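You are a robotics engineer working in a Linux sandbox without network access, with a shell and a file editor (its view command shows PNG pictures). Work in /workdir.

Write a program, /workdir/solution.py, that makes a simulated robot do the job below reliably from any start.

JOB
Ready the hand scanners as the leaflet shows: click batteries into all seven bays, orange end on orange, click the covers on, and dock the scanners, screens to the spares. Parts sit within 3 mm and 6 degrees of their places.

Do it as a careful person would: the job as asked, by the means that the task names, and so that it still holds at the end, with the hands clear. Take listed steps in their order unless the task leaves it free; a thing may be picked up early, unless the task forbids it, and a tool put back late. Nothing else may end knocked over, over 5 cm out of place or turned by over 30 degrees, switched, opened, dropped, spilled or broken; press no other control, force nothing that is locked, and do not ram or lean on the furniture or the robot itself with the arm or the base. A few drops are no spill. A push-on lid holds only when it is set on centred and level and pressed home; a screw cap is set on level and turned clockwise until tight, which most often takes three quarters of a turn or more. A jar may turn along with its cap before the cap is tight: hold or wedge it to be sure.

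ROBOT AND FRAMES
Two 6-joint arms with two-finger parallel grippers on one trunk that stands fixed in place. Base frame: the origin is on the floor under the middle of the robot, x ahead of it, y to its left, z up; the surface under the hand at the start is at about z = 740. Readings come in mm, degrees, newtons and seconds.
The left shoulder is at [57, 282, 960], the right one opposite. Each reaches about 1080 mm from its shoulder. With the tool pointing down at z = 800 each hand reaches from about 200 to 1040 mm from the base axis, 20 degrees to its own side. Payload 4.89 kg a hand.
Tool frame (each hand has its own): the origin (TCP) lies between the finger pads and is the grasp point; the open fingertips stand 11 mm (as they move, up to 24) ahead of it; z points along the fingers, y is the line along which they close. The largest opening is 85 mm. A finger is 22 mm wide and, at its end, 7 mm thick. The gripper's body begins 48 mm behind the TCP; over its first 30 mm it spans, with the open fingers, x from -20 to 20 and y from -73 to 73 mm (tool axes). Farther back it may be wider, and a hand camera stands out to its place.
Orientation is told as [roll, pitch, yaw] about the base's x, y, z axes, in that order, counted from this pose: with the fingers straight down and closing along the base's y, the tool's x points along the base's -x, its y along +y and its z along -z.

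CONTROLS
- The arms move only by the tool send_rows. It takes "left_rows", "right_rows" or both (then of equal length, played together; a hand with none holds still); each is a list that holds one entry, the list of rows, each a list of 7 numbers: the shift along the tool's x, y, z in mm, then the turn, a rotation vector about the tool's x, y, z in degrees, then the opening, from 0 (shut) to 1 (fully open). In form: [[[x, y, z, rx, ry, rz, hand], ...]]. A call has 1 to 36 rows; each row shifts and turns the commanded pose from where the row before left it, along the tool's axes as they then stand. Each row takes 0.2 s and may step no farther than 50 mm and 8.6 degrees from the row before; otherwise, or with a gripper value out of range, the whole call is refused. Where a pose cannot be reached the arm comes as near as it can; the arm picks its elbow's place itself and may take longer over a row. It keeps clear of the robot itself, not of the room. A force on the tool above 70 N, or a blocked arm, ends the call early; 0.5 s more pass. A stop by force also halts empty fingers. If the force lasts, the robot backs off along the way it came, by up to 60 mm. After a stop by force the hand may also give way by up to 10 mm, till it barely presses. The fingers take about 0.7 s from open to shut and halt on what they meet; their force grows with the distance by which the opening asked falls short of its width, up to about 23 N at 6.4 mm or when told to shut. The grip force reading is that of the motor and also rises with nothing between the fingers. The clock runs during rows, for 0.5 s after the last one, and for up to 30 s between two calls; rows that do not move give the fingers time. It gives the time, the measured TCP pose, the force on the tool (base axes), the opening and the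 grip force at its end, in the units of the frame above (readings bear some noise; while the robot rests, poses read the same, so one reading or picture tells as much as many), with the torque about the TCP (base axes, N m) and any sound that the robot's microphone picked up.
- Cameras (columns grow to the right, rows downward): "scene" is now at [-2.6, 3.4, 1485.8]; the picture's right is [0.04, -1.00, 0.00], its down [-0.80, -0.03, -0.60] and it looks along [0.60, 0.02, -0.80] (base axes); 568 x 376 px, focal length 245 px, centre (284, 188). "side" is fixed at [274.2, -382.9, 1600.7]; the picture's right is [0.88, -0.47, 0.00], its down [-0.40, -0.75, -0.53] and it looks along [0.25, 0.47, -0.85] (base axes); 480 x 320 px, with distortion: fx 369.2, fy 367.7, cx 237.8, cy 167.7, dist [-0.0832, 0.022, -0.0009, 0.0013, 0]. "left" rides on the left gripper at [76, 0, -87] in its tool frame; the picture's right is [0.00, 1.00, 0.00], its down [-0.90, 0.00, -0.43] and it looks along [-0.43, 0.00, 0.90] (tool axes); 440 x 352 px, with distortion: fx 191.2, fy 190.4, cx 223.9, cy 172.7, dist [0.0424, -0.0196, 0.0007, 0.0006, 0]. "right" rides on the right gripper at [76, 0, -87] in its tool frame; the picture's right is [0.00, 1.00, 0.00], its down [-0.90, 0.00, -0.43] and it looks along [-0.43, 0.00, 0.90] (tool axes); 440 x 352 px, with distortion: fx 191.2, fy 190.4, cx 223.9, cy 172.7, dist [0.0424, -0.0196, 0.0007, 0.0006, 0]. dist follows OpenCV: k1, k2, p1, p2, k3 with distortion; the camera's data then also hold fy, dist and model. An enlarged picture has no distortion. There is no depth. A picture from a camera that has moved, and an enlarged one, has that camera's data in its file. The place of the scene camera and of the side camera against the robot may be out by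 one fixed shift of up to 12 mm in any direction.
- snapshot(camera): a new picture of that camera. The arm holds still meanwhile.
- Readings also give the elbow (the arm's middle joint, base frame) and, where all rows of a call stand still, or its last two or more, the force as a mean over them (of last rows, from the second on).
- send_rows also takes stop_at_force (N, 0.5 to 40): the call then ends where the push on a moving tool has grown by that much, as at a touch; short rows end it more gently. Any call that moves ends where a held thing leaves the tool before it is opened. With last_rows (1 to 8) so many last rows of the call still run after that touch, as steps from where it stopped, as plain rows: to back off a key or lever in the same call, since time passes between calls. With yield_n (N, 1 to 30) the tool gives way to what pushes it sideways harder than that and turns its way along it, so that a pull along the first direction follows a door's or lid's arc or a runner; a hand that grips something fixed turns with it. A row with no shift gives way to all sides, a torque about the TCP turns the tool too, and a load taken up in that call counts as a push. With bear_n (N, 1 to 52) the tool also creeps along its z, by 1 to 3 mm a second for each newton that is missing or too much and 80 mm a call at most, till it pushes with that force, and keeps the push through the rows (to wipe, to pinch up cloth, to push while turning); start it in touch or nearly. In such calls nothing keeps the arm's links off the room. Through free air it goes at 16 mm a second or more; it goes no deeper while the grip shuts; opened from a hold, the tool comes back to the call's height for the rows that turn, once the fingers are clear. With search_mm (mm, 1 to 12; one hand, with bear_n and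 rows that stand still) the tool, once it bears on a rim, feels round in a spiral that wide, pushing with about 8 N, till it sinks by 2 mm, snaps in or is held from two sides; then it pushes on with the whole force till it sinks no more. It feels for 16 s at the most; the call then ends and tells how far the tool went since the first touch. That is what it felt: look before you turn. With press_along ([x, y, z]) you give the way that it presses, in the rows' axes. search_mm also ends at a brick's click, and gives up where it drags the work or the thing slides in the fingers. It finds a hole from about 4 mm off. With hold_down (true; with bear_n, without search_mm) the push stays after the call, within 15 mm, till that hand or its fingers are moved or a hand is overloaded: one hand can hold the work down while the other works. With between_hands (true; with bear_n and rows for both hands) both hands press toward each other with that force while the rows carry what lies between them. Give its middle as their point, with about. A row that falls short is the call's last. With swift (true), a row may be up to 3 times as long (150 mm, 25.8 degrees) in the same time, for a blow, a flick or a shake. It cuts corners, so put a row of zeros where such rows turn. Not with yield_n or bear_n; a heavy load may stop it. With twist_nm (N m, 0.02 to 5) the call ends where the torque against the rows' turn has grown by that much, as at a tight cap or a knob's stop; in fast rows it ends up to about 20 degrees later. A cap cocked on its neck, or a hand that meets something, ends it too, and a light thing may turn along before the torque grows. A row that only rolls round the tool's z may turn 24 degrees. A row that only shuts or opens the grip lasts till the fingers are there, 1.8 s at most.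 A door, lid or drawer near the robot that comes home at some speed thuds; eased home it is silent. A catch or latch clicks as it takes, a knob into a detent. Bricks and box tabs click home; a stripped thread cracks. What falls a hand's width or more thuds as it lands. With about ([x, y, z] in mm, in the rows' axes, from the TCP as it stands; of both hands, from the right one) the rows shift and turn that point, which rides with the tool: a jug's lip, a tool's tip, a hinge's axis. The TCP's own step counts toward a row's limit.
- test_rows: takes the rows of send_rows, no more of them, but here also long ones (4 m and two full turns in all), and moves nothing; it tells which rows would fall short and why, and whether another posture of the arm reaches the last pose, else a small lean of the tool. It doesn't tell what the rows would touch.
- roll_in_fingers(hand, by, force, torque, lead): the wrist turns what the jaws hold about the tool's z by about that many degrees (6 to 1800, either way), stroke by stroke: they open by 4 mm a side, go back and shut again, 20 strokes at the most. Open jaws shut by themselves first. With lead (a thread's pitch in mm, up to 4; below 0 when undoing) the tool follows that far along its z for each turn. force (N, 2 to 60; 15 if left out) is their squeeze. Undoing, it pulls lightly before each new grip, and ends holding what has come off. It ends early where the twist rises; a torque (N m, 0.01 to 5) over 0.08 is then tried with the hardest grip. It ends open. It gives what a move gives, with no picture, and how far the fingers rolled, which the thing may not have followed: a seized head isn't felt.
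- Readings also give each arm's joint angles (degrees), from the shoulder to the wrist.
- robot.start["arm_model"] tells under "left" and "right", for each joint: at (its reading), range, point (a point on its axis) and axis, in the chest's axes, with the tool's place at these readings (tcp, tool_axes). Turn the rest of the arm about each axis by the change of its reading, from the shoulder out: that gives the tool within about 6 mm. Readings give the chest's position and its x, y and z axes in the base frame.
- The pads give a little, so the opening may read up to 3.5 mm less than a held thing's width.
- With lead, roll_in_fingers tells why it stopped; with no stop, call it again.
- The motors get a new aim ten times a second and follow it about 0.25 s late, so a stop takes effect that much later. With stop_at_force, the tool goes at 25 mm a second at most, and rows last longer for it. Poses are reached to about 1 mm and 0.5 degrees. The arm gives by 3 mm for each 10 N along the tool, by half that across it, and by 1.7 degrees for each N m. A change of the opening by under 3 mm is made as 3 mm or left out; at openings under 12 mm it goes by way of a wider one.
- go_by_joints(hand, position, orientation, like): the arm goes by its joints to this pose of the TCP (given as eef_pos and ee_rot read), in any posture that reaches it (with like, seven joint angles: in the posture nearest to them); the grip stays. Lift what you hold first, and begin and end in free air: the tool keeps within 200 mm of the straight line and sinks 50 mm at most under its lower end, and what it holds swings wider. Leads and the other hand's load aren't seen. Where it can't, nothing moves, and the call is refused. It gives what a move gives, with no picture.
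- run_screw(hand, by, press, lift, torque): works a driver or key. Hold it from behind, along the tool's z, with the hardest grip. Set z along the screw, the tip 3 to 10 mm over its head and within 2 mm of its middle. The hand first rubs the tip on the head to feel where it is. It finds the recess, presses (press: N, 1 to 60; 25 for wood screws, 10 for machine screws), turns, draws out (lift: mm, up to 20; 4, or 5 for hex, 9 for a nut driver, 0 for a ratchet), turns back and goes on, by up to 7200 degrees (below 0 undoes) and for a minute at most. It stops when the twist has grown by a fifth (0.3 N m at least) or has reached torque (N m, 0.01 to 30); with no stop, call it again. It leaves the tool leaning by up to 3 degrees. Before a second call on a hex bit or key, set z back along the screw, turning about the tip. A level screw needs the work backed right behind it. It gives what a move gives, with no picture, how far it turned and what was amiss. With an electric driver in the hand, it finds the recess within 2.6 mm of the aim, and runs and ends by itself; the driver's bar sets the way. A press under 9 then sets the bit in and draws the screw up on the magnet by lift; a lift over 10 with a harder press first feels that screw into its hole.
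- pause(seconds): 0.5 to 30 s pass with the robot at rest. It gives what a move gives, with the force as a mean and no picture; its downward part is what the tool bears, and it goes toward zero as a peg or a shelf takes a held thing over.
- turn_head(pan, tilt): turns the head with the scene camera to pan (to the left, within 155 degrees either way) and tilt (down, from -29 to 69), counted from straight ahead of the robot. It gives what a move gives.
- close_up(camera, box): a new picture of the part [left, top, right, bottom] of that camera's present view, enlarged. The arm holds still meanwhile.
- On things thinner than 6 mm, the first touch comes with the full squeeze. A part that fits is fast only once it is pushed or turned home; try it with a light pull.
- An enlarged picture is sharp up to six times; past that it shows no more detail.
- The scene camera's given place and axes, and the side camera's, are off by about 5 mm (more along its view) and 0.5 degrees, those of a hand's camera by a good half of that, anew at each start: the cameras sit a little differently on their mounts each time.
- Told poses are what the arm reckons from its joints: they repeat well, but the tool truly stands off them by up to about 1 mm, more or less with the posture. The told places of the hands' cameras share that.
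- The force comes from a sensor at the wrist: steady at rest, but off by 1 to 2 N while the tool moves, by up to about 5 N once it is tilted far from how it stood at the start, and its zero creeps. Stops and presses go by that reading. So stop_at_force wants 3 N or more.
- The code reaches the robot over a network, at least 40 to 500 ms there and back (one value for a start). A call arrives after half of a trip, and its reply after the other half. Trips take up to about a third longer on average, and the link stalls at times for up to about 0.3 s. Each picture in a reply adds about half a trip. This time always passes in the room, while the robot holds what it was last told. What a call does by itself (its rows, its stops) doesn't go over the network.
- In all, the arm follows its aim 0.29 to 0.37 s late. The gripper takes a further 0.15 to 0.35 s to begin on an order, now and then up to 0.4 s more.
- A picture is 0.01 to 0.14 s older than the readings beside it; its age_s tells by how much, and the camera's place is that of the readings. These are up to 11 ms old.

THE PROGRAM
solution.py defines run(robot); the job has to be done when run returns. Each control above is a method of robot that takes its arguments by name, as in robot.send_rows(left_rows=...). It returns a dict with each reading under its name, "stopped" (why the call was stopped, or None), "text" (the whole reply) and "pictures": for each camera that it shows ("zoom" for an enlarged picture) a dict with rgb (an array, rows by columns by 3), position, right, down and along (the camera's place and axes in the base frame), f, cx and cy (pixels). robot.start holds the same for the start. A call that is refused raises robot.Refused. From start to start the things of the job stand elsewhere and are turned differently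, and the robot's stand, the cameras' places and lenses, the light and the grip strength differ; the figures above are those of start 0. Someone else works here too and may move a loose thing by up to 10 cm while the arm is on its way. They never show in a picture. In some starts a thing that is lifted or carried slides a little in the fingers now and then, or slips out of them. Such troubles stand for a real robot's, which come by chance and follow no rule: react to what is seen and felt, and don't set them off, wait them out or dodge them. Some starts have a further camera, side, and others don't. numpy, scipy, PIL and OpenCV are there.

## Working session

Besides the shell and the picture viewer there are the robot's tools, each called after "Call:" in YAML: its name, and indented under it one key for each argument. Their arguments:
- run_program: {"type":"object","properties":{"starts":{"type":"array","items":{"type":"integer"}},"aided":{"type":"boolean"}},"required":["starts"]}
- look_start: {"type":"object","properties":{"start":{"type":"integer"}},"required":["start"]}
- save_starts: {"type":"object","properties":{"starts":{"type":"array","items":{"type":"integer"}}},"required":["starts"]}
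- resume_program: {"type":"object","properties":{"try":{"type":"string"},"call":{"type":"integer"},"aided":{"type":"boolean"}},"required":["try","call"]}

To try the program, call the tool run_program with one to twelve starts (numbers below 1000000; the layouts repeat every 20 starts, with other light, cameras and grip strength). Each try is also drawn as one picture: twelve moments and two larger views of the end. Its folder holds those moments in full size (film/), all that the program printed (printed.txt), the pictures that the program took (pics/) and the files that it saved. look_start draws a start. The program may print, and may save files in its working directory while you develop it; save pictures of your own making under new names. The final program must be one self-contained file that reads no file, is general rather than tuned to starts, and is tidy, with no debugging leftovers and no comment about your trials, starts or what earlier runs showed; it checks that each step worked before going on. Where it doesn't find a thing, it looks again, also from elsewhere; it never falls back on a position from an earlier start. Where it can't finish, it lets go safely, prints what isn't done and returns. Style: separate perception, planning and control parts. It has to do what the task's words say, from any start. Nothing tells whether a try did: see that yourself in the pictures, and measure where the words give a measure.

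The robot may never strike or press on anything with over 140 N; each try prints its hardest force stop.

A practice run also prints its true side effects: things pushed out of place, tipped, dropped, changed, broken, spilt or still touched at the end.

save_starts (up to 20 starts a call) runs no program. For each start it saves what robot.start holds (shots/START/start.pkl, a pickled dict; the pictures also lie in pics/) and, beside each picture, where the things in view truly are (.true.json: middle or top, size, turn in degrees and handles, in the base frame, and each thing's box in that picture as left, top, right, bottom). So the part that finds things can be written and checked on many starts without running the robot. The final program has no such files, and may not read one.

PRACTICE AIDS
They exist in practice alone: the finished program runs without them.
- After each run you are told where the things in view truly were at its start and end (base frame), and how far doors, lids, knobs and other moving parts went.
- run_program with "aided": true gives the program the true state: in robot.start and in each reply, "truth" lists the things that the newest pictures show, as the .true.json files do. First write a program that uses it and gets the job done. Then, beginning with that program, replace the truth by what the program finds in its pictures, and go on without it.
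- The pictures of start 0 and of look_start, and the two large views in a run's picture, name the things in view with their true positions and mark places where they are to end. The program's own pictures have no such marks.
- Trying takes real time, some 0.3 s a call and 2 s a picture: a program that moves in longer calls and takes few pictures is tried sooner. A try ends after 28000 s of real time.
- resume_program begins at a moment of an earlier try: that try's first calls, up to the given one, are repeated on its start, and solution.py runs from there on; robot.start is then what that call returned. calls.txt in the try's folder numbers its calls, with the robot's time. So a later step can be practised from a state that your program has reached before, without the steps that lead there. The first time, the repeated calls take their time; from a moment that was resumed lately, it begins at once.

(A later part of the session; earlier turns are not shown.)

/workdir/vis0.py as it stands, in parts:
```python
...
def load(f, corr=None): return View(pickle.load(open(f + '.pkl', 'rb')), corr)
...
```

```bash
cd /workdir && cat src/k_kin.py src/x_hand.py src/e3.py
```

```text
class Kinematics:
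    """One arm's joints: where they put the tool, and whether they can follow a way."""

    def __init__(self, model, chest):
        moving = [k for k, (low, high) in enumerate(model["range"]) if high > low]
        self.moving = moving
        self.rest = np.array(model["at"])[moving]
        self.limits = np.array(model["range"])[moving]
        self.points = carry(chest, model["point"])[moving]
        axes = np.array(model["axis"])[moving] @ chest[:3, :3].T
        self.axes = axes / np.linalg.norm(axes, axis=1, keepdims=True)
        self.cross = np.array([np.cross(np.eye(3), axis) for axis in self.axes])
        tool = shift(*model["tcp"])
        tool[:3, :3] = Rotation.from_matrix(np.transpose(model["tool_axes"])).as_matrix()
        self.tool = chest @ tool

    def forward(self, joints):
        """The tool's pose, and its shift and turn for a degree of each joint."""
        pose, points, axes = np.eye(4), [], []
        for angle, point, axis, cross in zip(np.radians(joints - self.rest), self.points, self.axes, self.cross):
            points.append(pose[:3, :3] @ point + pose[:3, 3])
            axes.append(pose[:3, :3] @ axis)
            link = np.eye(4)
            link[:3, :3] += math.sin(angle) * cross + (1 - math.cos(angle)) * cross @ cross
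            link[:3, 3] = point - link[:3, :3] @ point
            pose = pose @ link
        pose = pose @ self.tool
        shifts = np.radians(np.cross(axes, pose[:3, 3] - np.array(points)))
        return pose, np.hstack([shifts, axes]).T

    def solve(self, joints, goal):
        """The joints near the given ones that reach the goal with room to spare, or None."""
        for _ in range(25):
            pose, slopes = self.forward(joints)
            miss = (difference(pose, goal).reshape(2, 3) @ pose[:3, :3].T).ravel()
            if np.abs(miss).max() < 0.3:
                spare = np.minimum(joints - self.limits[:, 0], self.limits[:, 1] - joints)
                return joints if np.all(spare > (3, 3, 14, 3, 3, 4)) else None
            step = np.linalg.solve(slopes.T @ slopes + 1e-3 * np.eye(len(joints)), slopes.T @ miss)
            joints = joints + step * min(1.0, 25 / np.abs(step).max())
        return None

class Rig:
    def __init__(self, robot):
        self.robot = robot; self.reply = robot.start
        self.hands = {s: Hand(self, s) for s in SIDES}
    def call(self, name, **a):
        self.reply = getattr(self.robot, name)(**a); return self.reply
KNOWN = set()
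class Hand:
    def __init__(self, rig, side):
        self.rig, self.side = rig, side
        self.aim = self.pose; self.opening = 85.0; self.mount = inverse(self.pose) @ told_pose(rig.reply['pictures'][side])
    @property
    def pose(self):
        r = self.rig.reply
        p = shift(*r[self.side + '_eef_pos'])
        p[:3, :3] = Rotation.from_euler('xyz', r[self.side + '_ee_rot'], degrees=True).as_matrix() @ FINGERS_DOWN[:3, :3]
        return p
    def rows(self, poses, step, spin):
        rows, at = [], self.aim
        for goal in poses:
            d = difference(at, goal)
            n = max(1, math.ceil(np.linalg.norm(d[:3]) / step), math.ceil(np.linalg.norm(d[3:]) / spin))
            for k in range(n):
                rows.append([*map(float, turn(*(-d[3:] * k / n))[:3, :3] @ d[:3] / n), *map(float, d[3:] / n), self.opening / 85])
            at = goal
        return rows
    def go(self, *poses, opening=None, step=40, spin=8.4, still=0, tag=None, **kw):
        if opening is not None: self.opening = opening
        rows = self.rows(poses or [self.aim], step, spin) + [[0.] * 6 + [self.opening / 85]] * still
        for k in range(0, len(rows), 36):
            r = self.rig.call('send_rows', **{self.side + '_rows': [rows[k:k + 36]]}, **kw)
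            if r['stopped']: break
        goal = poses[-1] if poses else self.aim
        if tag is not None: self.log(tag, goal)
        self.aim = self.pose if r['stopped'] or 'bear_n' in kw else goal
        return r
    def log(self, tag, goal):
        r = self.rig.reply; s = self.side
        extra = [l for l in r['text'].split('\n') if not l.startswith(('left', 'right', 'time_s', 'chest', 'head', 'truth'))]
        print(tag, s, 't', r['time_s'], r[s + '_eef_pos'], r[s + '_ee_rot'], 'err', np.round(difference(goal, self.pose), 2).tolist(), 'F', r[s + '_force'], 'T', r[s + '_ft_torque'], 'w', r[s + '_grip_width'], r[s + '_gripper_force'], extra)
        new = set(r) - KNOWN
        if new and KNOWN: print('   new keys', {k: r[k] for k in new})
        KNOWN.update(r)
    def settle(self, goal, tol=0.15, n=6):
        for _ in range(n):
            d = difference(self.pose, goal)
            if np.abs(d[:2]).max() < 0.3 and abs(d[5]) < 0.35: break
            self.go(self.aim @ nudge(d * (1 if _ == 0 else 0.6)), still=2, tag=None)
        print('     settled', _, np.round(difference(goal, self.pose), 2).tolist())
    def look(self, zoom=None, name=None, at=(220, 172)):
        if zoom:
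            box = [at[0] - 220 / zoom, at[1] - 176 / zoom, at[0] + 220 / zoom, at[1] + 176 / zoom]
            r = self.rig.robot.close_up(camera=self.side, box=[int(b) for b in box]); pic = r['pictures']['zoom']
        else: r = self.rig.robot.snapshot(camera=self.side); pic = r['pictures'][self.side]
        if self.side + '_eef_pos' in r: self.rig.reply = r
        p = self.pose
        v = View(pic, p @ self.mount, [(p, *b) for b in gripper_boxes(self.rig.reply[self.side + '_grip_width'])])
        v.tool = p
        if name:
            import pickle
            cv2.imwrite(name + '.png', pic['rgb'][..., ::-1]); pickle.dump(dict(pic, tool=p, mount=self.mount, w=self.rig.reply[self.side + '_grip_width']), open(name + '.pkl', 'wb'))
        return v
def show(name, fit):
    p = fit.pose if isinstance(fit, Fit) else fit
    print('   ', name, np.round(p[:3, 3], 2).tolist(), np.round(Rotation.from_matrix(p[:3, :3]).as_euler('xyz', degrees=True), 2).tolist(), fit[1:] if isinstance(fit, Fit) else '')
def tool(x, y, z, yaw, pitch=0): return lying(x, y, z, yaw) @ turn(y=pitch) @ FINGERS_DOWN
def viewing(target, dist, yaw, pitch):
    t = tool(0, 0, 0, yaw, pitch)
    return shift(*(np.array(target) - carry(t, np.array([76, 0, -87]) + dist * np.array([-0.43, 0, 0.903])))) @ t
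def calib(h, cradle, yaws):
    views = []
    for k, (yaw, pitch, dist) in enumerate(yaws):
        h.go(viewing(carry(cradle, (0, -38, 16)), dist, yaw, pitch), still=1)
        views.append(h.look(1.5, f'cal_{h.side}{k}', at=(220, 150)))
    fix, cr = calibrate(views, cradle); h.mount = h.mount @ fix; print('mount', np.round(difference(np.eye(4), h.mount), 2)); show('cradle', cr)
    return cr
LEVEL = (5, 5, .3, .02, .02, 6)
def pick(h, guess, model, width, tip, flip, name, margin=6):
    grasp = lambda p: p @ shift(z=tip + fingertip_lead(width)) @ turn(z=90 + 180 * flip) @ FINGERS_DOWN
    h.go(at_height(h.aim, 860), at_height(grasp(guess), 860), shift(z=60) @ grasp(guess) @ shift(x=-20), opening=width + margin, still=2)
    f = h.look(2, name + 'a').fit(model, guess, LEVEL); show('pick', f)
    g = grasp(f.pose); h.aim = h.pose
    h.go(shift(z=25) @ g, g, step=15, still=1, tag='down')
    h.go(opening=0, still=1, tag='shut')
    held = inverse(h.pose) @ f.pose; show('held by pick', held)
    h.go(shift(z=45) @ g, step=15, still=2, tag='lift')
    v = h.look(2, name + 'b'); f = v.fit(model, v.tool @ held, (2, 2, 2, 2, 2, 2)); show('held seen', Fit(inverse(v.tool) @ f.pose, *f[1:]))
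    return held
def place(h, held, model, host, hostmodel, seat, name, err=(0, 0), search=False):
    goal = host @ seat @ inverse(held)
    h.go(at_height(h.aim, 840), at_height(goal @ shift(x=-38), 840), shift(z=45) @ goal @ shift(x=-38), still=2)
    v = h.look(2, name + 'c')
    f = v.fit(model, v.tool @ held, (2, 2, 2, 2, 2, 2) if model is not cover_edges else (1, 1, .2, .1, .1, .2)); held = inverse(v.tool) @ f.pose; show('held seen', Fit(held, *f[1:]))
    v.blockers.append((f.pose, (-23, -33, 0), (23, 33, 13)) if model is cover_edges else (f.pose, (-19, -29, 0), (19, 29, 14)))
    f = v.fit(hostmodel, host, (5, 5, 3, .05, .05, 3)); show('host', f); host = f.pose
    goal = host @ seat @ shift(*err) @ inverse(held)
    up = 12 if model is cover_edges else 6
    h.aim = h.pose
    h.go(shift(z=45) @ goal, shift(z=up) @ goal, step=20, still=2); h.settle(shift(z=up) @ goal)
    def rel(): print('       part in seat', np.round(difference(host @ seat, h.pose @ held), 2).tolist())
    h.go(shift(z=-up - 2) @ h.aim, step=2, stop_at_force=4, tag='  touch'); rel()
    if search: h.go(still=10, bear_n=8, search_mm=3, tag='  search'); rel()
    else: h.go(still=6, bear_n=6, tag='  bear'); rel()
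    h.go(still=10, bear_n=21, tag='  bear'); rel()
    h.go(still=2, tag='  rest'); rel()
    v = h.look(2, name + 'd'); f = v.fit(model, v.tool @ held, (2, 2, 2, 2, 2, 2)); show('held seen', Fit(inverse(v.tool) @ f.pose, *f[1:])); show('in seat', inverse(host @ seat) @ f.pose)
    h.go(opening=56 if model is cover_edges else 48, still=1, tag='open')
    h.go(shift(z=20) @ h.aim, shift(z=45) @ goal @ shift(x=-30), step=15, still=2)
    v = h.look(2, name + 'e'); f = v.fit(model, host @ seat, (2, 2, 2, 2, 2, 2)); show('in seat', Fit(inverse(host @ seat) @ f.pose, *f[1:]))
    return host
def run(robot):
    rig = Rig(robot); L, R = rig.hands['left'], rig.hands['right']
    L.go(tool(420, 620, 1020, 0))
    cr = calib(R, lying(639, 105, 740, -94), [(0, 0, 230), (70, 20, 200), (-70, 20, 200), (0, 35, 200)])
    R.go(tool(600, 0, 880, 0))
    held = pick(R, lying(647, -236, 740, -64), battery_edges, 36, 5.5, 0, 'b1')
    place(R, held, battery_edges, cr, cradle_edges, SPARE_BAYS[3], 'b1', (1.1, 0))
    held = pick(R, lying(379, -88, 740, 169), battery_edges, 36, 5.5, 0, 'b3')
    place(R, held, battery_edges, cr, lambda e: cradle_edges(e, SPARE_BAYS[:3]), SPARE_BAYS[2], 'b3', (0, 1.3))
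    held = pick(R, lying(561, -159, 740, 38), battery_edges, 36, 5.5, 1, 'b4')
    place(R, held, battery_edges, cr, lambda e: cradle_edges(e, SPARE_BAYS[:2]), SPARE_BAYS[1], 'b4', (2, -1.5), True)
    R.go(tool(600, 0, 880, -90));
    held = pick(R, lying(425, -210, 740, -178), battery_edges, 36, 5.5, 0, 'b2')
    sc = place(R, held, battery_edges, lying(448, 124, 740, -88), lambda e: scanner_edges(e, True), SCANNER_BAY, 'b2')
    held = pick(R, lying(396, 8, 740, 144), cover_edges, 44, 4, 1, 'c1')
    sc = place(R, held, cover_edges, sc, scanner_edges, COVER_SEAT, 'c1')
    R.go(tool(500, -100, 900, -90), tool(450, -350, 950, 0), opening=75)
    cr = calib(L, cr, [(0, 0, 230), (70, 20, 200), (-70, 20, 200), (0, 35, 200)])
    L.go(tool(600, 150, 880, 0))
    held = pick(L, sc, scanner_edges, 56, 4, 0, 's1', 3.5)
    L.go(shift(z=60) @ L.aim, still=3, tag='weigh')
    H = shift(500, 0, 870) @ turn(x=-55) @ turn(z=-90) @ FINGERS_DOWN
    top = (H @ held)[:3, 1]
    if top[2] < 0: H = shift(500, 0, 870) @ turn(x=-55) @ turn(z=90) @ FINGERS_DOWN
    L.go(H, step=30, spin=6, still=3, tag='offer')
    v = L.look(1.5, 's1c'); f = v.fit(scanner_edges, v.tool @ held, (2, 2, 2, 2, 2, 2)); show('held seen', Fit(inverse(v.tool) @ f.pose, *f[1:]))
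    S = f.pose
    # receiver: z against the scanner's y, camera on the screen's side, leaning by 20 degrees
    G = np.eye(4); G[:3, :3] = np.array([[0, 0, -1], [1, 0, 0], [0, -1, 0]]).T
    G = shift(0, 65, 11) @ G @ turn(y=-20)
    print(np.round(G, 2), np.linalg.det(G))
    R.go(tool(480, -250, 950, 90), S @ G @ shift(z=-70), still=2, tag='near')
    R.look(1.5, 's1d')
    R.go(S @ G, step=15, stop_at_force=10, still=1, tag='take')
    R.look(1.5, 's1e')
    R.go(opening=0, still=2, tag='shut'); L.log('', L.aim)
    held = inverse(R.pose) @ S
    R.look(1.5, 's1f')
    L.go(opening=72, still=2, tag='open'); L.go(L.aim @ shift(z=-60), still=2)
    R.look(1.5, 's1g')
    v = L.look(1.5, 's1h'); f = v.fit(scanner_edges, S, (2, 2, 2, 2, 2, 2)); show('scanner moved', Fit(inverse(S) @ f.pose, *f[1:]))
    L.go(tool(450, 450, 950, 0))
    seat = cr @ DOCKS[1] @ turn(x=90) @ shift(0, 75, -11)
    print(np.round(seat, 2))
    goal = seat @ inverse(held)
    seat = cr @ DOCKS[1] @ turn(z=180) @ turn(x=90) @ shift(0, 75, -11); goal = seat @ inverse(held)
    R.go(shift(*(np.array([520, 30, 950]) - goal[:3, 3])) @ goal, shift(z=50) @ goal, step=30, spin=6, still=3, tag='hover')
    v = R.look(1.5, 's1i', at=(220, 130)); show('dock', v.fit(lambda e: cradle_edges(e, [], DOCKS), cr, (3, 3, 2, .05, .05, 2)))
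    R.look(3, 's1j', at=(220, 100))
    R.go(shift(z=-3) @ goal, step=4, stop_at_force=5, tag='touch'); print(np.round(difference(goal, R.pose), 2))
    for n in (8, 15, 22): R.go(still=10, bear_n=n, tag='bear'); print(np.round(difference(seat, R.pose @ held), 2))
    R.look(1.5, 's1k')
    R.go(opening=68, still=1, tag='open'); R.go(shift(z=50) @ R.aim, step=15)
    R.go(shift(x=-150) @ R.aim, still=2); R.look(1.5, 's1l')
```

```bash
cd /workdir && cat lay.py mont.py vis0.py k1.py && ls shots/0 shots/0/pics && cat shots/0/pics/000_scene.true.json | head -c 5000; cat shots/0/pics/000_scene.json; ls runs/002_start0/pics runs/003_start0/pics
```

```text
import json, numpy as np, glob
def layout(i):
    out=[]
    for f in glob.glob(f'shots/{i}/pics/*.true.json'):
        for o in json.load(open(f))['things']:
            if not any(o['centre']==q['centre'] for q in out): out.append(o)
    return out
def corners(o):
    a=np.radians(o['yaw']); c,s=np.cos(a),np.sin(a); w,l=o['size'][0]/2,o['size'][1]/2
    return np.array([[-w,-l],[w,-l],[w,l],[-w,l]])@np.array([[c,s],[-s,c]])+o['centre'][:2]
def segd(p,a,b):
    t=np.clip((p-a)@(b-a)/((b-a)@(b-a)),0,1); return np.linalg.norm(a+t*(b-a)-p)
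def gap(A,B):
    return min(min(segd(p,Q[k],Q[(k+1)%4]) for p in P for k in range(4)) for P,Q in ((A,B),(B,A)))
if __name__=='__main__':
  for i in range(20):
    L=layout(i)
    print(i, [(o['centre'][:2],o['yaw']) for o in L if 'cradle' in o['name']])
    for n in ('hand scanner','scanner battery','battery cover'):
        print('  ',n[-7:], ' '.join('(%d,%d|%d g%d L%d R%d)'%(*o['centre'][:2],o['yaw'],min(gap(corners(o),corners(q)) for q in L if q is not o),np.hypot(o['centre'][0]-60,o['centre'][1]-420),np.hypot(o['centre'][0]-60,o['centre'][1]+420)) for o in L if o['name']==n))
import sys, cv2, numpy as np
# mont.py out cols scale files...
out, cols, sc = sys.argv[1], int(sys.argv[2]), float(sys.argv[3])
ims=[cv2.imread(f) for f in sys.argv[4:]]
ims=[cv2.resize(i,None,fx=sc,fy=sc,interpolation=cv2.INTER_CUBIC if sc>1 else cv2.INTER_AREA) for i in ims]
H=max(i.shape[0] for i in ims); W=max(i.shape[1] for i in ims)
rows=-(-len(ims)//cols)
M=np.zeros((H*rows,W*cols,3),np.uint8)
for k,(i,f) in enumerate(zip(ims,sys.argv[4:])):
    i=i.copy(); cv2.putText(i,f.split('/')[-1][:-4],(4,14),0,0.5,(0,255,0),1)
    M[k//cols*H:k//cols*H+i.shape[0],k%cols*W:k%cols*W+i.shape[1]]=i
cv2.imwrite(out,M)
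import numpy as np, cv2, pickle
from scipy.spatial.transform import Rotation as Rot
class View:
    def __init__(s, pic, corr=None):
        s.img = pic['rgb'].astype(np.float32)
        M = np.column_stack([pic['right'], pic['down'], pic['along']])
        u, _, vt = np.linalg.svd(M); s.R0 = u @ vt; s.p0 = np.array(pic['position'], float)
        s.f = np.array([pic['f'], pic.get('fy', pic['f'])]); s.c = np.array([pic['cx'], pic['cy']]) - 0.5
        s.dist = pic.get('dist'); s.set(np.zeros(6) if corr is None else corr)
    def set(s, corr):
        s.p = s.p0 + s.R0 @ corr[:3]; s.R = s.R0 @ Rot.from_rotvec(np.radians(corr[3:6])).as_matrix()
    def project(s, P):
        q = (P - s.p) @ s.R; xy = q[..., :2] / q[..., 2:]
        if s.dist is not None:
            k1, k2, p1, p2, k3 = s.dist; x, y = xy[..., 0], xy[..., 1]; r2 = x*x + y*y
            g = 1 + r2*(k1 + r2*(k2 + r2*k3))
            xy = np.stack([x*g + 2*p1*x*y + p2*(r2 + 2*x*x), y*g + p1*(r2 + 2*y*y) + 2*p2*x*y], -1)
        return xy*s.f + s.c
    def sample(s, uv):
        uv = uv.astype(np.float32)
        return cv2.remap(s.img, uv[..., 0], uv[..., 1], cv2.INTER_CUBIC)
    def ortho(s, centre, yaw, xr, yr, ppm=8):
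        a = np.radians(yaw); X, Y = np.meshgrid(np.arange(xr[0], xr[1], 1/ppm), np.arange(yr[1], yr[0], -1/ppm))
        P = np.stack([centre[0] + X*np.cos(a) - Y*np.sin(a), centre[1] + X*np.sin(a) + Y*np.cos(a), X*0 + centre[2]], -1)
        return s.sample(s.project(P))
def load(f, corr=None): return View(pickle.load(open(f + '.pkl', 'rb')), corr)
def grid(im, xr, yr, ppm, step=10):
    im = np.clip(im, 0, 255).astype(np.uint8)[..., ::-1].copy()
    for x in range(int(np.ceil(xr[0]/step))*step, int(xr[1]), step):
        u = int(round((x-xr[0])*ppm)); cv2.line(im, (u, 0), (u, 12), (0, 255, 0)); cv2.putText(im, str(x), (u+2, 22), 0, .35, (0, 255, 0))
    for y in range(int(np.ceil(yr[0]/step))*step, int(yr[1]), step):
        v = int(round((yr[1]-y)*ppm)); cv2.line(im, (0, v), (12, v), (0, 255, 0)); cv2.putText(im, str(y), (14, v+4), 0, .35, (0, 255, 0))
    return im
import pickle
exec(open('src/a_head.py').read()+open('src/b_percept.py').read()+open('src/k_kin.py').read())
from lay import layout
s=pickle.load(open('shots/0/start.pkl','rb'))
K={h:Kinematics(s['arm_model'][h],shift(*s['chest position'])) for h in SIDES}
def tool(x, y, z, yaw, pitch=0): return lying(x, y, z, yaw) @ turn(y=pitch) @ FINGERS_DOWN
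print(np.round(K['right'].solve(K['right'].rest,tool(600.3,20.6,899.9,0)),1))
for i in range(20):
    c=[o for o in layout(i) if 'cradle' in o['name']][0]; cr=lying(*c['centre'][:2],740,c['yaw'])
    out=[]
    for d in DOCKS:
        p=carry(cr@d,(0,0,28+20+137))
        for h in SIDES:
            out.append(h[0]+'/'.join(str(int(q[2])) if (q:=K[h].solve(K[h].rest,tool(*p,c['yaw']+90,-t))) is not None else '--' for t in (0,10,20,30)))
        out.append('|')
    print(i,' '.join(out))
for t in (45,55,65):
  for h,y,yaw in (('left',30,90),('left',30,-90),('right',-30,90),('right',-30,-90)):
    sg=1 if h=='left' else -1
    print(t,h,yaw,K[h].solve(K[h].rest,shift(500,y,870)@turn(x=-sg*t)@turn(z=yaw)@FINGERS_DOWN))
shots/0:
pics
start.pkl

shots/0/pics:
000_left.json
000_left.png
000_left.true.json
000_right.json
000_right.png
000_right.true.json
000_scene.json
000_scene.png
000_scene.true.json
000_side.json
000_side.png
000_side.true.json
{"time_s": 0.0, "things": [{"name": "charging cradle", "centre": [639.0, 105.0, 762.0], "size": [270.0, 155.0, 44.0], "yaw": -94.0, "tilt": 0, "foot_top_z": [740.0, 784.0], "box": [227, 150, 301, 190]}, {"name": "hand scanner", "centre": [455.0, 322.0, 751.0], "size": [56.0, 150.0, 22.0], "yaw": 59.0, "tilt": 0, "foot_top_z": [740.0, 762.0], "box": [176, 189, 220, 229]}, {"name": "hand scanner", "centre": [439.0, 205.0, 751.0], "size": [56.0, 150.0, 22.0], "yaw": -94.0, "tilt": 0, "foot_top_z": [740.0, 762.0], "box": [217, 193, 244, 235]}, {"name": "hand scanner", "centre": [447.0, 124.0, 751.0], "size": [56.0, 150.0, 22.0], "yaw": -88.0, "tilt": 0, "foot_top_z": [740.0, 762.0], "box": [244, 193, 264, 233]}, {"name": "scanner battery", "centre": [647.0, -236.0, 746.0], "size": [36.0, 56.0, 13.0], "yaw": -64.0, "tilt": 0, "foot_top_z":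 [740.0, 753.0], "box": [344, 165, 360, 179]}, {"name": "scanner battery", "centre": [379.0, -88.0, 746.0], "size": [36.0, 56.0, 13.0], "yaw": 169.0, "tilt": 0, "foot_top_z": [740.0, 753.0], "box": [308, 225, 326, 239]}, {"name": "scanner battery", "centre": [561.0, -159.0, 746.0], "size": [36.0, 56.0, 13.0], "yaw": 38.0, "tilt": 0, "foot_top_z": [740.0, 753.0], "box": [325, 181, 343, 196]}, {"name": "scanner battery", "centre": [688.0, -144.0, 746.0], "size": [36.0, 56.0, 13.0], "yaw": 84.0, "tilt": 0, "foot_top_z": [740.0, 753.0], "box": [323, 157, 333, 170]}, {"name": "scanner battery", "centre": [485.0, 21.0, 746.0], "size": [36.0, 56.0, 13.0], "yaw": 102.0, "tilt": 0, "foot_top_z": [740.0, 753.0], "box": [279, 196, 291, 212]}, {"name": "scanner battery", "centre": [469.0, -96.0, 746.0], "size": [36.0, 56.0, 13.0], "yaw": 47.0, "tilt": 0, "foot_top_z": [740.0, 753.0], "box": [309, 201, 328, 217]}, {"name": "scanner battery", "centre": [425.0, -210.0, 746.0], "size": [36.0, 56.0, 13.0], "yaw": -178.0, "tilt": 0, "foot_top_z": [740.0, 753.0], "box": [343, 215, 362, 226]}, {"name": "battery cover", "centre": [586.0, 400.0, 746.0], "size": [44.0, 64.0, 12.0], "yaw": -87.0, "tilt": 0, "foot_top_z": [740.0, 752.0], "box": [179, 172, 196, 187]}, {"name": "battery cover", "centre": [795.0, 296.0, 746.0], "size": [44.0, 64.0, 12.0], "yaw": -41.0, "tilt": 0, "foot_top_z": [740.0, 752.0], "box": [216, 137, 233, 150]}, {"name": "battery cover", "centre": [396.0, 8.0, 746.0], "size": [44.0, 64.0, 12.0], "yaw": 144.0, "tilt": 0, "foot_top_z": [740.0, 752.0], "box": [276, 216, 300, 238]}, {"name": "red end stop", "centre": [585.0, 480.0, 771.0], "size": [14.0, 60.0, 63.0], "yaw": 0.0, "tilt": 0, "foot_top_z": [740.0, 803.0], "box": [153, 168, 176, 182]}, {"name": "bearing block", "centre":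 [517.0, 460.0, 751.0], "size": [20.0, 12.0, 22.0], "yaw": -90.0, "tilt": 0, "foot_top_z": [740.0, 762.0], "box": [162, 190, 170, 196]}]}{"position": [-2.6, 3.4, 1485.8], "right": [0.0405, -0.9992, 0.0], "down": [-0.7979, -0.0324, -0.6019], "along": [0.6014, 0.0244, -0.7986], "f": 244.6, "cx": 284.0, "cy": 188.0, "age_s": 0.04}runs/002_start0/pics:
000_left.json
000_left.png
000_right.json
000_right.png
000_scene.json
000_scene.png
000_side.json
000_side.png
001_zoom.json
001_zoom.png
002_zoom.json
002_zoom.png
003_zoom.json
003_zoom.png
004_zoom.json
004_zoom.png
005_zoom.json
005_zoom.png
006_zoom.json
006_zoom.png
007_zoom.json
007_zoom.png
010_left.json
010_left.png
011_zoom.json
011_zoom.png
013_left.json
013_left.png
017_left.json
017_left.png
018_zoom.json
018_zoom.png
022_left.json
022_left.png
023_zoom.json
023_zoom.png
025_right.json
025_right.png
027_zoom.json
027_zoom.png

runs/003_start0/pics:
000_left.json
000_left.png
000_right.json
000_right.png
000_scene.json
000_scene.png
000_side.json
000_side.png
006_right.json
006_right.png
007_zoom.json
007_zoom.png
012_right.json
012_right.png
013_zoom.json
013_zoom.png
018_right.json
018_right.png
019_zoom.json
019_zoom.png
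024_right.json
024_right.png
025_zoom.json
025_zoom.png
028_right.json
028_right.png
029_zoom.json
029_zoom.png
037_left.json
037_left.png
038_zoom.json
038_zoom.png
043_left.json
043_left.png
044_zoom.json
044_zoom.png
049_left.json
049_left.png
050_zoom.json
050_zoom.png
055_left.json
055_left.png
056_zoom.json
056_zoom.png
061_left.json
061_left.png
062_zoom.json
062_zoom.png
067_left.json
067_left.png
068_zoom.json
068_zoom.png
073_left.json
073_left.png
074_zoom.json
074_zoom.png
079_left.json
079_left.png
080_zoom.json
080_zoom.png
```

View /workdir/start0/pics/000_scene.png

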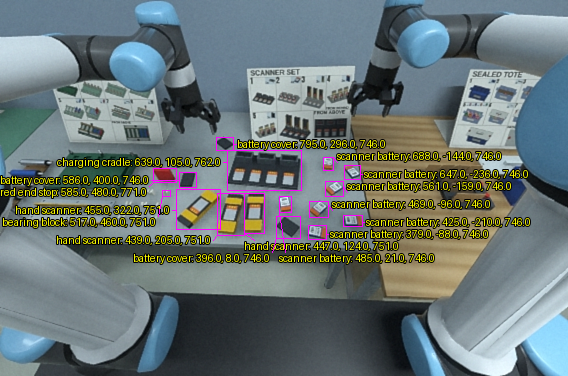

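```bash
cd /workdir && python3 mont.py tmp/m.png 3 1 runs/002_start0/pics/00[1-7]_zoom.png; for i in 1 2 3 4 5 6 7; do cat runs/002_start0/pics/00${i}_zoom.json; echo; done; cat runs/002_start0/calls.txt | head -20
```

```text
{"position": [-2.6, 3.4, 1485.8], "right": [0.0405, -0.9992, 0.0], "down": [-0.7979, -0.0324, -0.6019], "along": [0.6014, 0.0244, -0.7986], "f": 1069.2, "cx": 203.1, "cy": 550.9, "age_s": 0.039}
{"position": [-2.6, 3.4, 1485.8], "right": [0.0405, -0.9992, 0.0], "down": [-0.7979, -0.0324, -0.6019], "along": [0.6014, 0.0244, -0.7986], "f": 2298.8, "cx": 368.6, "cy": 1128.0, "age_s": 0.05}
{"position": [-2.6, 3.4, 1485.8], "right": [0.0405, -0.9992, 0.0], "down": [-0.7979, -0.0324, -0.6019], "along": [0.6014, 0.0244, -0.7986], "f": 2298.8, "cx": -129.6, "cy": 1128.0, "age_s": 0.031}
{"position": [-2.6, 3.4, 1485.8], "right": [0.0405, -0.9992, 0.0], "down": [-0.7979, -0.0324, -0.6019], "along": [0.6014, 0.0244, -0.7986], "f": 2298.8, "cx": 368.6, "cy": 770.8, "age_s": 0.023}
{"position": [-2.6, 3.4, 1485.8], "right": [0.0405, -0.9992, 0.0], "down": [-0.7979, -0.0324, -0.6019], "along": [0.6014, 0.0244, -0.7986], "f": 2298.8, "cx": -129.6, "cy": 770.8, "age_s": 0.047}
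{"position": [-2.6, 3.4, 1485.8], "right": [0.0405, -0.9992, 0.0], "down": [-0.7979, -0.0324, -0.6019], "along": [0.6014, 0.0244, -0.7986], "f": 1532.5, "cx": 403.1, "cy": 300.8, "age_s": 0.052}
{"position": [-2.6, 3.4, 1485.8], "right": [0.0405, -0.9992, 0.0], "down": [-0.7979, -0.0324, -0.6019], "along": [0.6014, 0.0244, -0.7986], "f": 1389.1, "cx": 647.5, "cy": 63.0, "age_s": 0.033}
1 0.2 s close_up
2 0.8 s close_up
3 1.3 s close_up
4 1.9 s close_up
5 2.5 s close_up
6 3.0 s close_up
7 3.5 s close_up
8 5.7 s send_rows
9 6.1 s snapshot
10 6.6 s close_up
11 9.2 s send_rows
12 9.6 s snapshot
13 12.1 s send_rows
14 14.5 s send_rows
15 14.9 s snapshot
16 15.4 s close_up
17 18.0 s send_rows
18 19.4 s send_rows
19 19.8 s snapshot
20 20.4 s close_up
```

View /workdir/tmp/m.png

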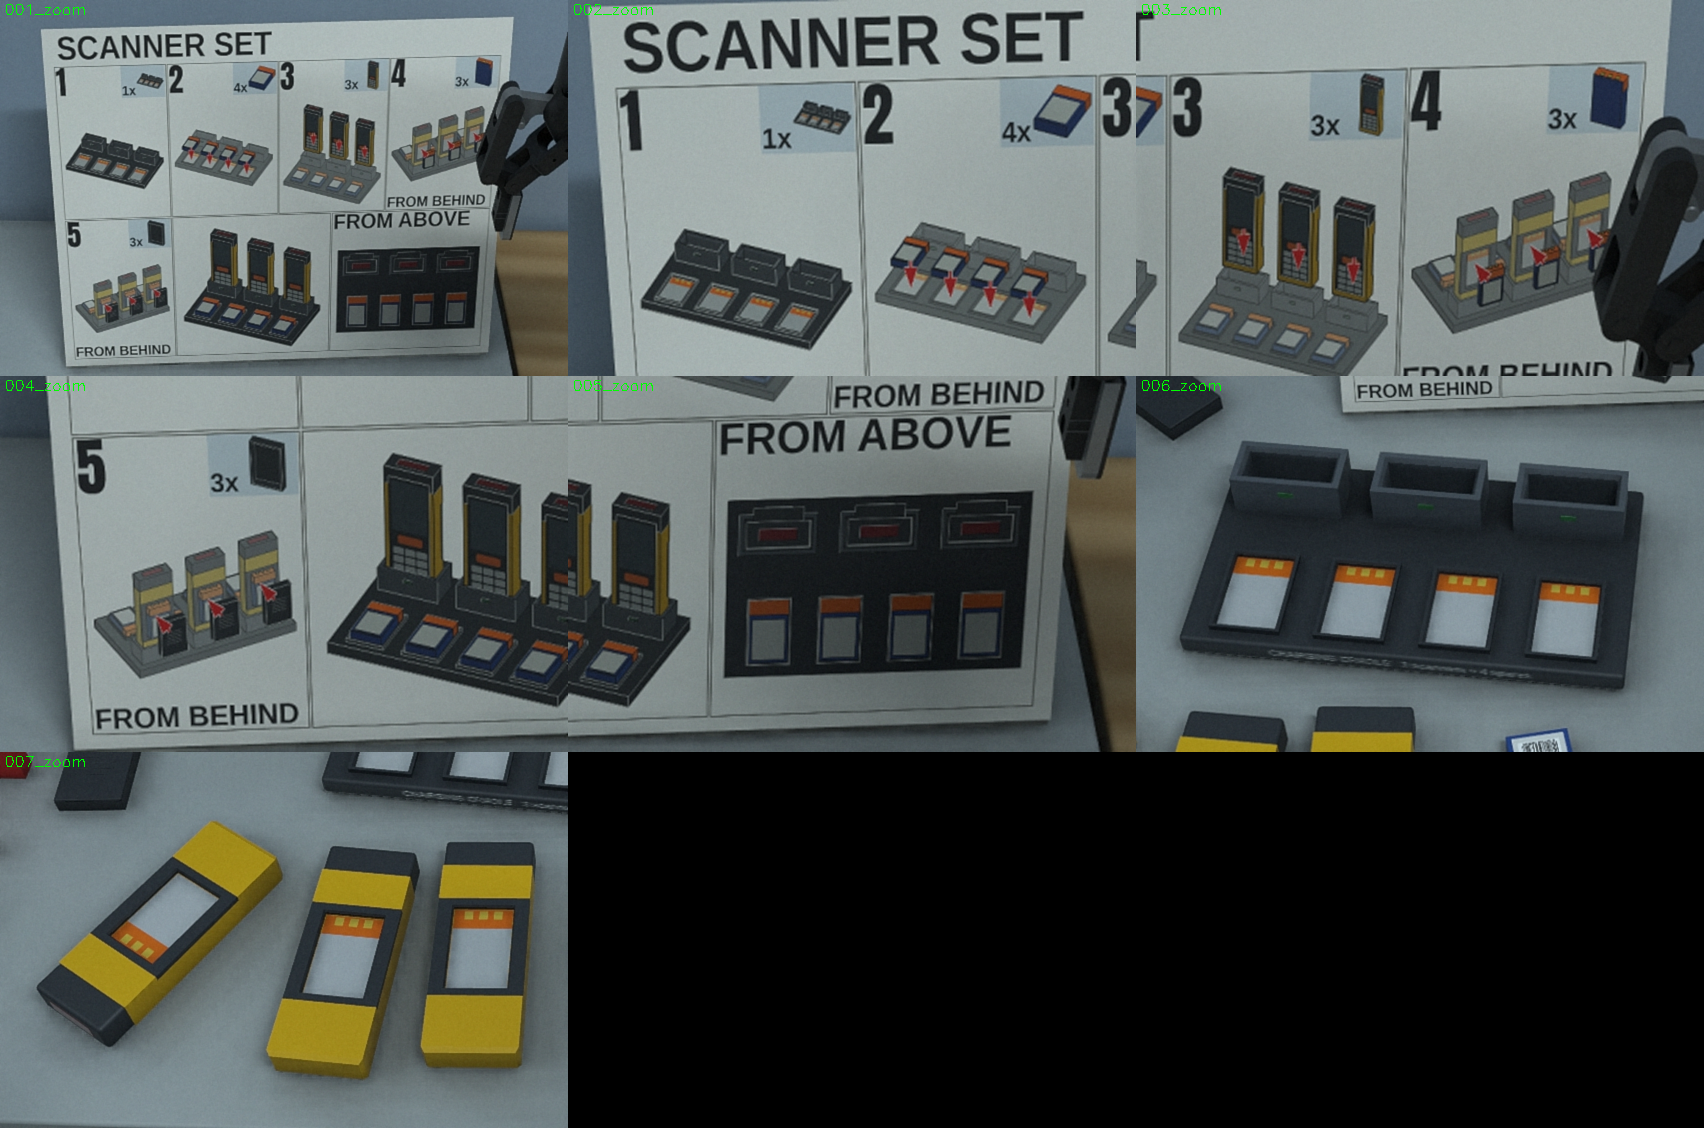

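```bash
cd /workdir && python3 -c "
import pickle, numpy as np, cv2
print(cv2.__version__, np.__version__)
for i in range(20):
    s=pickle.load(open(f'shots/{i}/start.pkl','rb')); p=s['pictures']
    print(i, p['scene']['rgb'].shape, p['scene']['f'], p['scene']['position'], s['head pan, tilt'], p['left']['rgb'].shape, p['left']['f'], p['right']['f'], s['chest position'], s['left_eef_pos'], s['right_eef_pos'], list(p))
print(s.keys()); print(s['arm_model']['left']['range'], s['arm_model']['right']['range']); print(s['text'])
"; cat runs/006_start0/printed.txt | head -60
```

```text
4.12.0 2.3.5
0 (376, 568, 3) 244.6 [  -2.6    3.4 1485.8] [2.3, 53.0] (352, 440, 3) 191.2 191.2 [0.1, 0.1, 960.0] [554.1, 275.1, 1015.4] [637.8, -226.9, 1024.9] ['scene', 'right', 'left', 'side']
1 (376, 568, 3) 293.0 [-1.0000e+00  8.4000e+00  1.4881e+03] [5.7, 51.4] (352, 440, 3) 191.2 191.2 [-0.2, 0.2, 960.0] [516.1, 219.7, 1076.4] [519.1, -211.3, 1052.3] ['scene', 'right', 'left', 'side']
2 (376, 568, 3) 251.1 [-1.0000e+00  9.3000e+00  1.4883e+03] [6.2, 51.2] (352, 440, 3) 191.2 191.2 [0.0, 0.0, 960.0] [663.4, 310.9, 1043.1] [625.7, -214.7, 1009.2] ['scene', 'right', 'left', 'side']
3 (376, 568, 3) 219.8 [  -4.6   16.7 1485.4] [11.6, 53.3] (352, 440, 3) 191.2 191.2 [-0.0, 0.0, 960.0] [503.5, 246.6, 1071.2] [616.4, -239.4, 1092.0] ['scene', 'right', 'left', 'side']
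4 (376, 568, 3) 269.5 [-2.0000e-01  2.0000e-01  1.4886e+03] [0.2, 51.0] (352, 440, 3) 191.2 191.2 [0.1, -0.2, 959.9] [523.2, 201.8, 1062.4] [563.3, -253.3, 984.8] ['scene', 'right', 'left', 'side']
5 (376, 568, 3) 230.7 [  -2.8   10.4 1486.2] [7.1, 52.7] (352, 440, 3) 191.2 191.2 [0.2, -0.0, 959.9] [536.6, 162.5, 994.6] [531.4, -273.6, 1060.0] ['scene', 'right', 'left', 'side']
6 (376, 568, 3) 228.2 [  -2.8   15.7 1487.3] [10.6, 51.9] (352, 440, 3) 191.2 191.2 [0.0, 0.0, 960.0] [499.8, 253.0, 1079.2] [701.1, -354.3, 1012.7] ['scene', 'right', 'left', 'side']
7 (376, 568, 3) 228.6 [  -1.9    8.6 1487. ] [5.9, 52.1] (352, 440, 3) 191.2 191.2 [-0.0, -0.2, 960.0] [600.9, 258.0, 1048.5] [554.8, -301.8, 1013.3] ['scene', 'right', 'left', 'side']
8 (376, 568, 3) 233.9 [  -4.     4.5 1484.1] [3.1, 54.1] (352, 440, 3) 191.2 191.2 [0.1, -0.0, 959.9] [641.7, 376.8, 1045.3] [577.3, -189.1, 1013.5] ['scene', 'right', 'left', 'side']
9 (376, 568, 3) 237.0 [-7.0000e-01  4.2000e+00  1.4882e+03] [2.8, 51.3] (352, 440, 3) 191.2 191.2 [-0.0, 0.1, 959.9] [654.3, 234.4, 1030.7] [608.4, -376.7, 1083.3] ['scene', 'right', 'left', 'side']
10 (376, 568, 3) 257.4 [  -3.5    4.2 1484.7] [3.0, 53.7] (352, 440, 3) 191.2 191.2 [0.0, -0.1, 959.9] [578.6, 184.9, 989.6] [671.2, -313.1, 1042.1] ['scene', 'right', 'left', 'side']
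11 (376, 568, 3) 287.0 [3.0000e-01 3.7000e+00 1.4894e+03] [2.5, 50.5] (352, 440, 3) 191.2 191.2 [0.1, -0.1, 960.1] [593.1, 239.4, 1085.1] [594.5, -249.6, 1082.5] ['scene', 'right', 'left', 'side']
12 (376, 568, 3) 222.5 [  -2.6   17.6 1488.1] [11.9, 51.5] (352, 440, 3) 191.2 191.2 [-0.0, -0.2, 960.0] [690.9, 379.3, 1054.1] [708.5, -375.4, 1037.6] ['scene', 'right', 'left', 'side']
13 (376, 568, 3) 277.2 [-9.0000e-01  7.6000e+00  1.4882e+03] [5.1, 51.4] (352, 440, 3) 191.2 191.2 [0.1, -0.0, 960.2] [701.0, 254.1, 1000.6] [709.0, -258.2, 989.8] ['scene', 'right', 'left', 'side']
14 (376, 568, 3) 284.8 [  -0.     1.7 1488.9] [1.1, 50.9] (352, 440, 3) 191.2 191.2 [-0.1, 0.0, 960.1] [602.6, 179.3, 1032.5] [703.1, -399.2, 1051.3] ['scene', 'right', 'left', 'side']
15 (376, 568, 3) 285.5 [   3.2   -4.4 1493.4] [-2.8, 47.9] (352, 440, 3) 191.2 191.2 [-0.2, 0.2, 959.9] [587.2, 138.9, 993.0] [568.9, -235.4, 995.9] ['scene', 'right', 'left', 'side']
16 (376, 568, 3) 284.4 [  -3.5  -16.4 1486.5] [-11.2, 52.5] (352, 440, 3) 191.2 191.2 [-0.0, 0.0, 960.1] [544.4, 131.6, 1034.3] [619.8, -361.8, 1034.3] ['scene', 'right', 'left', 'side']
17 (376, 568, 3) 269.5 [  -3.5   -9.  1485.2] [-6.2, 53.4] (352, 440, 3) 191.2 191.2 [0.0, -0.0, 959.9] [552.3, 94.1, 1023.7] [532.9, -385.4, 1059.3] ['scene', 'right', 'left', 'side']
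18 (376, 568, 3) 279.4 [  -3.2    8.7 1485.5] [6.0, 53.2] (352, 440, 3) 191.2 191.2 [0.0, 0.1, 960.1] [689.1, 322.1, 983.5] [674.3, -322.4, 1084.4] ['scene', 'right', 'left', 'side']
19 (376, 568, 3) 226.0 [  -3.7   -1.7 1484.3] [-1.2, 54.0] (352, 440, 3) 191.2 191.2 [0.2, 0.0, 960.0] [624.6, 247.2, 1039.2] [658.1, -365.2, 1036.0] ['scene', 'right', 'left', 'side']
dict_keys(['stopped', 'text', 'time_s', 'left_eef_pos', 'left_ee_rot', 'left_force', 'left_ft_torque', 'left_grip_width', 'left_gripper_force', 'left_joint angles', 'left_elbow', 'right_eef_pos', 'right_ee_rot', 'right_force', 'right_ft_torque', 'right_grip_width', 'right_gripper_force', 'right_joint angles', 'right_elbow', 'chest position', 'chest axes', 'head pan, tilt', 'pictures', 'arm_model'])
[[-170.0, 170.0], [-95.0, 112.0], [0.0, 0.0], [2.0, 164.0], [-66.0, 273.0], [-170.0, 170.0], [-175.0, 175.0]] [[-170.0, 170.0], [-95.0, 112.0], [0.0, 0.0], [2.0, 164.0], [-66.0, 273.0], [-170.0, 170.0], [-175.0, 175.0]]
time_s: 0.0
left_eef_pos: [624.6, 247.2, 1039.2]
left_ee_rot: [0.1, 0.2, 0.1]
left_force: [0.0, 0.0, 0.0]
left_ft_torque: [0.0, 0.0, 0.0]
left_grip_width: 85.2
left_gripper_force: 0.1
left_joint angles: [3.9, 12.9, 0.0, 90.7, 103.4, 90.1, 4.0]
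left_elbow: [154.0, 407.0, 1373.9]
right_eef_pos: [658.1, -365.2, 1036.0]
right_ee_rot: [-0.1, -0.1, 0.1]
right_force: [0.0, 0.0, 0.0]
right_ft_torque: [0.0, 0.0, 0.0]
right_grip_width: 85.2
right_gripper_force: 0.0
right_joint angles: [-7.6, 14.2, 0.0, 89.7, 104.0, 90.1, -7.7]
right_elbow: [164.9, -427.0, 1372.0]
chest position: [0.2, 0.0, 960.0]
chest axes: [[1.0, 0.0004, 0.0], [-0.0004, 1.0, 0.0], [0.0, 0.0, 1.0]]
head pan, tilt: [-1.2, 54.0]
calib [-0.02 -1.6  -5.52  0.43  0.29  0.06  0.22  0.16 -0.19 -0.59  0.02 -0.25
 -0.06 -0.08  0.24 -0.21  0.15  0.09 -0.03 -0.09 -0.07  0.38] [np.float64(0.19), np.float64(0.18), np.float64(0.2), np.float64(0.14)]
mount [ 79.87   1.28 -91.36 -19.92 -19.44  88.31]
    cradle [639.15, 104.76, 739.81] [0.0, 0.0, -94.59] 
    pick [646.16, -236.97, 739.84] [-0.0, 0.0, -63.62] (1.0, 58)
down right t 27.3 [646.0, -236.7, 768.4] [0.0, -0.1, 26.4] err [0.03, 0.31, -0.01, 0.0, -0.1, -0.02] F [0.3, -0.1, 0.5] T [0.01, 0.05, 0.01] w 42.4 0.1 []
shut right t 29.1 [645.9, -236.7, 768.6] [0.0, -0.1, 26.4] err [0.12, 0.36, -0.21, 0.0, -0.1, -0.02] F [0.4, 0.0, 0.7] T [0.01, 0.07, 0.01] w 36.0 22.6 []
   new keys {'right_mean force': [0.48, 0.02, 0.56], 'left_mean force': [-0.5, -0.24, -0.31]}
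    held by pick [-0.07, -0.36, 28.76] [179.9, 0.0, -89.98] 
lift right t 31.1 [645.6, -236.6, 813.3] [0.0, -0.1, 26.4] err [0.34, 0.58, 0.09, 0.0, -0.1, -0.02] F [0.5, 0.6, -1.0] T [-0.06, 0.06, -0.03] w 36.0 23.2 []
    held seen [-0.35, -0.09, 29.29] [179.91, -0.22, -89.88] (1.0, 57)
    held seen [-0.31, -0.08, 31.08] [179.88, -0.25, -89.9] (0.9649122807017544, 55)
    host [639.39, 104.98, 739.63] [-0.0, 0.01, -94.7] (0.9540229885057471, 83)
     settled 0 [-0.21, -0.25, 0.1, 0.16, -0.29, -0.29]
  touch right t 39.8 [593.2, 11.9, 787.9] [-0.3, -0.4, -4.3] err [-0.17, 0.33, -3.21, 0.06, -0.29, -0.29] F [0.5, 0.8, 0.9] T [0.04, 0.1, -0.02] w 36.0 22.5 ["stopped in row 5 (right hand): the force on the tool changed by as much as was asked; the commanded pose now lies on the row's line, as far along as the tool got"]
   new keys {'stopped in row 5 (right hand)': "the force on the tool changed by as much as was asked; the commanded pose now lies on the row's line, as far along as the tool got"}
       part in seat [0.78, 0.32, 1.21, 0.29, -0.06, 0.3]
  bear right t 42.1 [593.2, 11.8, 787.8] [-0.2, -0.4, -4.3] err [-0.01, -0.1, 0.1, -0.1, -0.0, 0.0] F [-0.7, 2.1, 6.6] T [0.08, 0.11, -0.05] w 36.0 23.2 []
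       part in seat [0.83, 0.32, 1.11, 0.29, 0.04, 0.3]
  bear right t 45.5 [593.1, 12.3, 786.7] [-0.2, -0.4, -4.2] err [0.14, 0.49, 1.1, -0.0, -0.0, -0.1] F [-4.7, -0.3, 22.1] T [-0.03, 0.22, -0.01] w 36.0 22.8 ['heard: snap']
   new keys {'heard': 'snap'}
       part in seat [0.34, 0.18, 0.01, 0.29, 0.04, 0.4]
  rest right t 47.1 [593.1, 12.3, 786.7] [-0.2, -0.5, -4.2] err [0.0, 0.0, 0.0, -0.0, -0.1, 0.0] F [-4.9, -0.3, 21.7] T [-0.03, 0.2, 0.0] w 36.0 22.9 []
       part in seat [0.34, 0.24, 0.01, 0.39, 0.04, 0.4]
    held seen [-0.29, -0.09, 31.03] [179.77, -0.31, -89.83] (0.9824561403508771, 56)
    in seat [0.35, 0.21, 0.06] [0.28, 0.1, 0.33] 
open right t 49.9 [593.0, 12.3, 786.7] [-0.2, -0.5, -4.2] err [0.1, -0.01, -0.0, -0.0, -0.1, 0.0] F [0.4, 0.3, 0.4] T [-0.02, 0.05, -0.01] w 48.0 0.1 []
    in seat [0.62, 0.03, 0.29] [0.29, -0.04, 0.39] (1.0, 58)
    pick [378.76, -87.58, 739.86] [-0.0, 0.0, 168.93] (1.0, 58)
down right t 59.8 [378.5, -87.2, 767.7] [0.1, 0.1, -101.1] err [0.32, -0.33, 0.71, -0.1, 0.1, 0.03] F [0.3, 0.4, 0.6] T [-0.04, 0.05, 0.0] w 42.0 0.1 []
shut right t 61.6 [378.6, -87.2, 767.9] [0.1, 0.1, -101.1] err [0.34, -0.23, 0.51, -0.1, 0.1, 0.03] F [0.2, 0.3, 0.7] T [-0.03, 0.04, 0.0] w 36.0 22.8 []
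    held by pick [-0.39, 0.19, 28.04] [-179.9, 0.1, -90.03] 
lift right t 63.6 [378.3, -87.4, 812.9] [-0.3, 0.2, -101.1] err [0.09, -0.49, 0.51, 0.3, 0.2, 0.03] F [0.2, 0.8, -1.3] T [-0.09, 0.04, -0.01] w 36.0 22.7 []
    held seen [-0.5, -0.14, 28.56] [-179.8, -0.03, -90.0] (1.0, 57)
    held seen [-0.44, -0.09, 28.44] [-179.66, -0.14, -90.08] (1.0, 57)
    host [639.22, 104.81, 739.93] [-0.0, 0.0, -94.65] (1.0, 87)
     settled 2 [-0.03, -0.29, -0.63, 0.16, 0.06, -0.13]
  touch right t 76.3 [598.7, 76.2, 787.1] [-0.3, 0.4, -4.6] err [0.96, 0.78, -4.49, 0.11, 0.21, -0.04] F [-0.4, 0.2, -1.1] T [-0.01, 0.04, -0.01] w 36.0 22.5 ["stopped in row 5 (right hand): the force on the tool changed by as much as was asked; the commanded pose now lies on the row's line, as far along as the tool got"]
       part in seat [0.04, 0.37, 2.73, -0.06, -0.16, 0.13]
  bear right t 78.7 [599.2, 76.2, 784.9] [-0.2, 0.5, -4.5] err [-0.51, 0.05, 2.2, -0.1, 0.1, -0.1] F [-4.9, -1.1, 6.4] T [-0.06, 0.14, 0.02] w 36.0 23.1 []
       part in seat [-0.05, 0.82, 0.53, -0.16, -0.06, 0.23]
  bear right t 81.8 [598.6, 75.9, 783.7] [-0.2, 0.4, -4.6] err [0.56, -0.34, 1.21, -0.0, -0.1, 0.1] F [-9.1, -4.5, 21.6] T [-0.06, 0.13, -0.01] w 36.0 22.4 ['heard: snap']
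       part in seat [0.3, 0.3, -0.67, -0.06, -0.06, 0.13]
  rest right t 83.5 [598.6, 75.9, 783.7] [-0.2, 0.4, -4.6] err [0.0, 0.0, 0.0, 0.0, 0.0, 0.0] F [-9.3, -4.3, 21.4] T [-0.1, 0.1, 0.0] w 36.0 22.9 []
       part in seat [0.3, 0.3, -0.67, -0.06, -0.06, 0.13]
    held seen [-0.43, -0.07, 28.28] [-179.48, -0.49, -90.06] (0.9824561403508771, 56)
    in seat [0.28, 0.3, -0.51] [0.12, 0.29, 0.11] 
open right t 86.3 [598.5, 75.8, 783.7] [-0.2, 0.4, -4.6] err [0.09, -0.11, 0.0, 0.0, 0.0, 0.0] F [-0.1, 0.2, 0.4] T [-0.02, -0.02, -0.01] w 48.0 0.0 []
    in seat [0.14, 0.31, 0.04] [0.13, -0.01, 0.13] (1.0, 58)
    pick [560.41, -158.52, 739.93] [-0.0, 0.0, 37.83] (1.0, 50)
down right t 95.2 [560.3, -158.4, 768.3] [0.0, -0.1, -52.4] err [0.17, -0.01, 0.17, 0.0, -0.1, 0.23] F [0.2, -0.1, 0.2] T [0.03, 0.04, 0.01] w 42.0 0.0 []
shut right t 97.0 [560.2, -158.5, 768.4] [0.0, 0.0, -52.4] err [0.15, -0.15, 0.07, -0.0, 0.0, 0.23] F [0.1, -0.3, 0.4] T [0.07, 0.05, 0.01] w 36.0 22.9 []
    held by pick [-0.15, 0.16, 28.47] [180.0, -0.0, 89.77] 
lift right t 99.2 [560.1, -158.1, 813.9] [0.0, -0.1, -52.4] err [0.53, 0.01, -0.43, 0.0, -0.1, 0.23] F [0.1, 0.3, -1.4] T [-0.03, 0.02, -0.01] w 36.0 23.0 []
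    held seen [-0.66, -0.15, 28.86] [179.47, -0.12, 89.96] (1.0, 50)
    held seen [-0.86, -0.15, 29.09] [179.42, -0.11, 89.92] (1.0, 50)
    host [640.21, 104.73, 739.69] [0.0, -0.0, -94.62] (1.0, 13)
     settled 5 [-22.11, 88.23, -44.77, 1.57, -0.66, -40.59]
  touch right t 114.3 [574.0, 51.8, 827.0] [-1.2, 0.3, -144.1] err [214.79, 123.7, -218.25, -3.9, 1.98, 156.22] F [0.5, 0.1, -1.0] T [0.01, 0.06, 0.01] w 36.0 23.3 []
       part in seat [89.98, -24.56, 42.22, -0.73, 1.16, 40.61]
```

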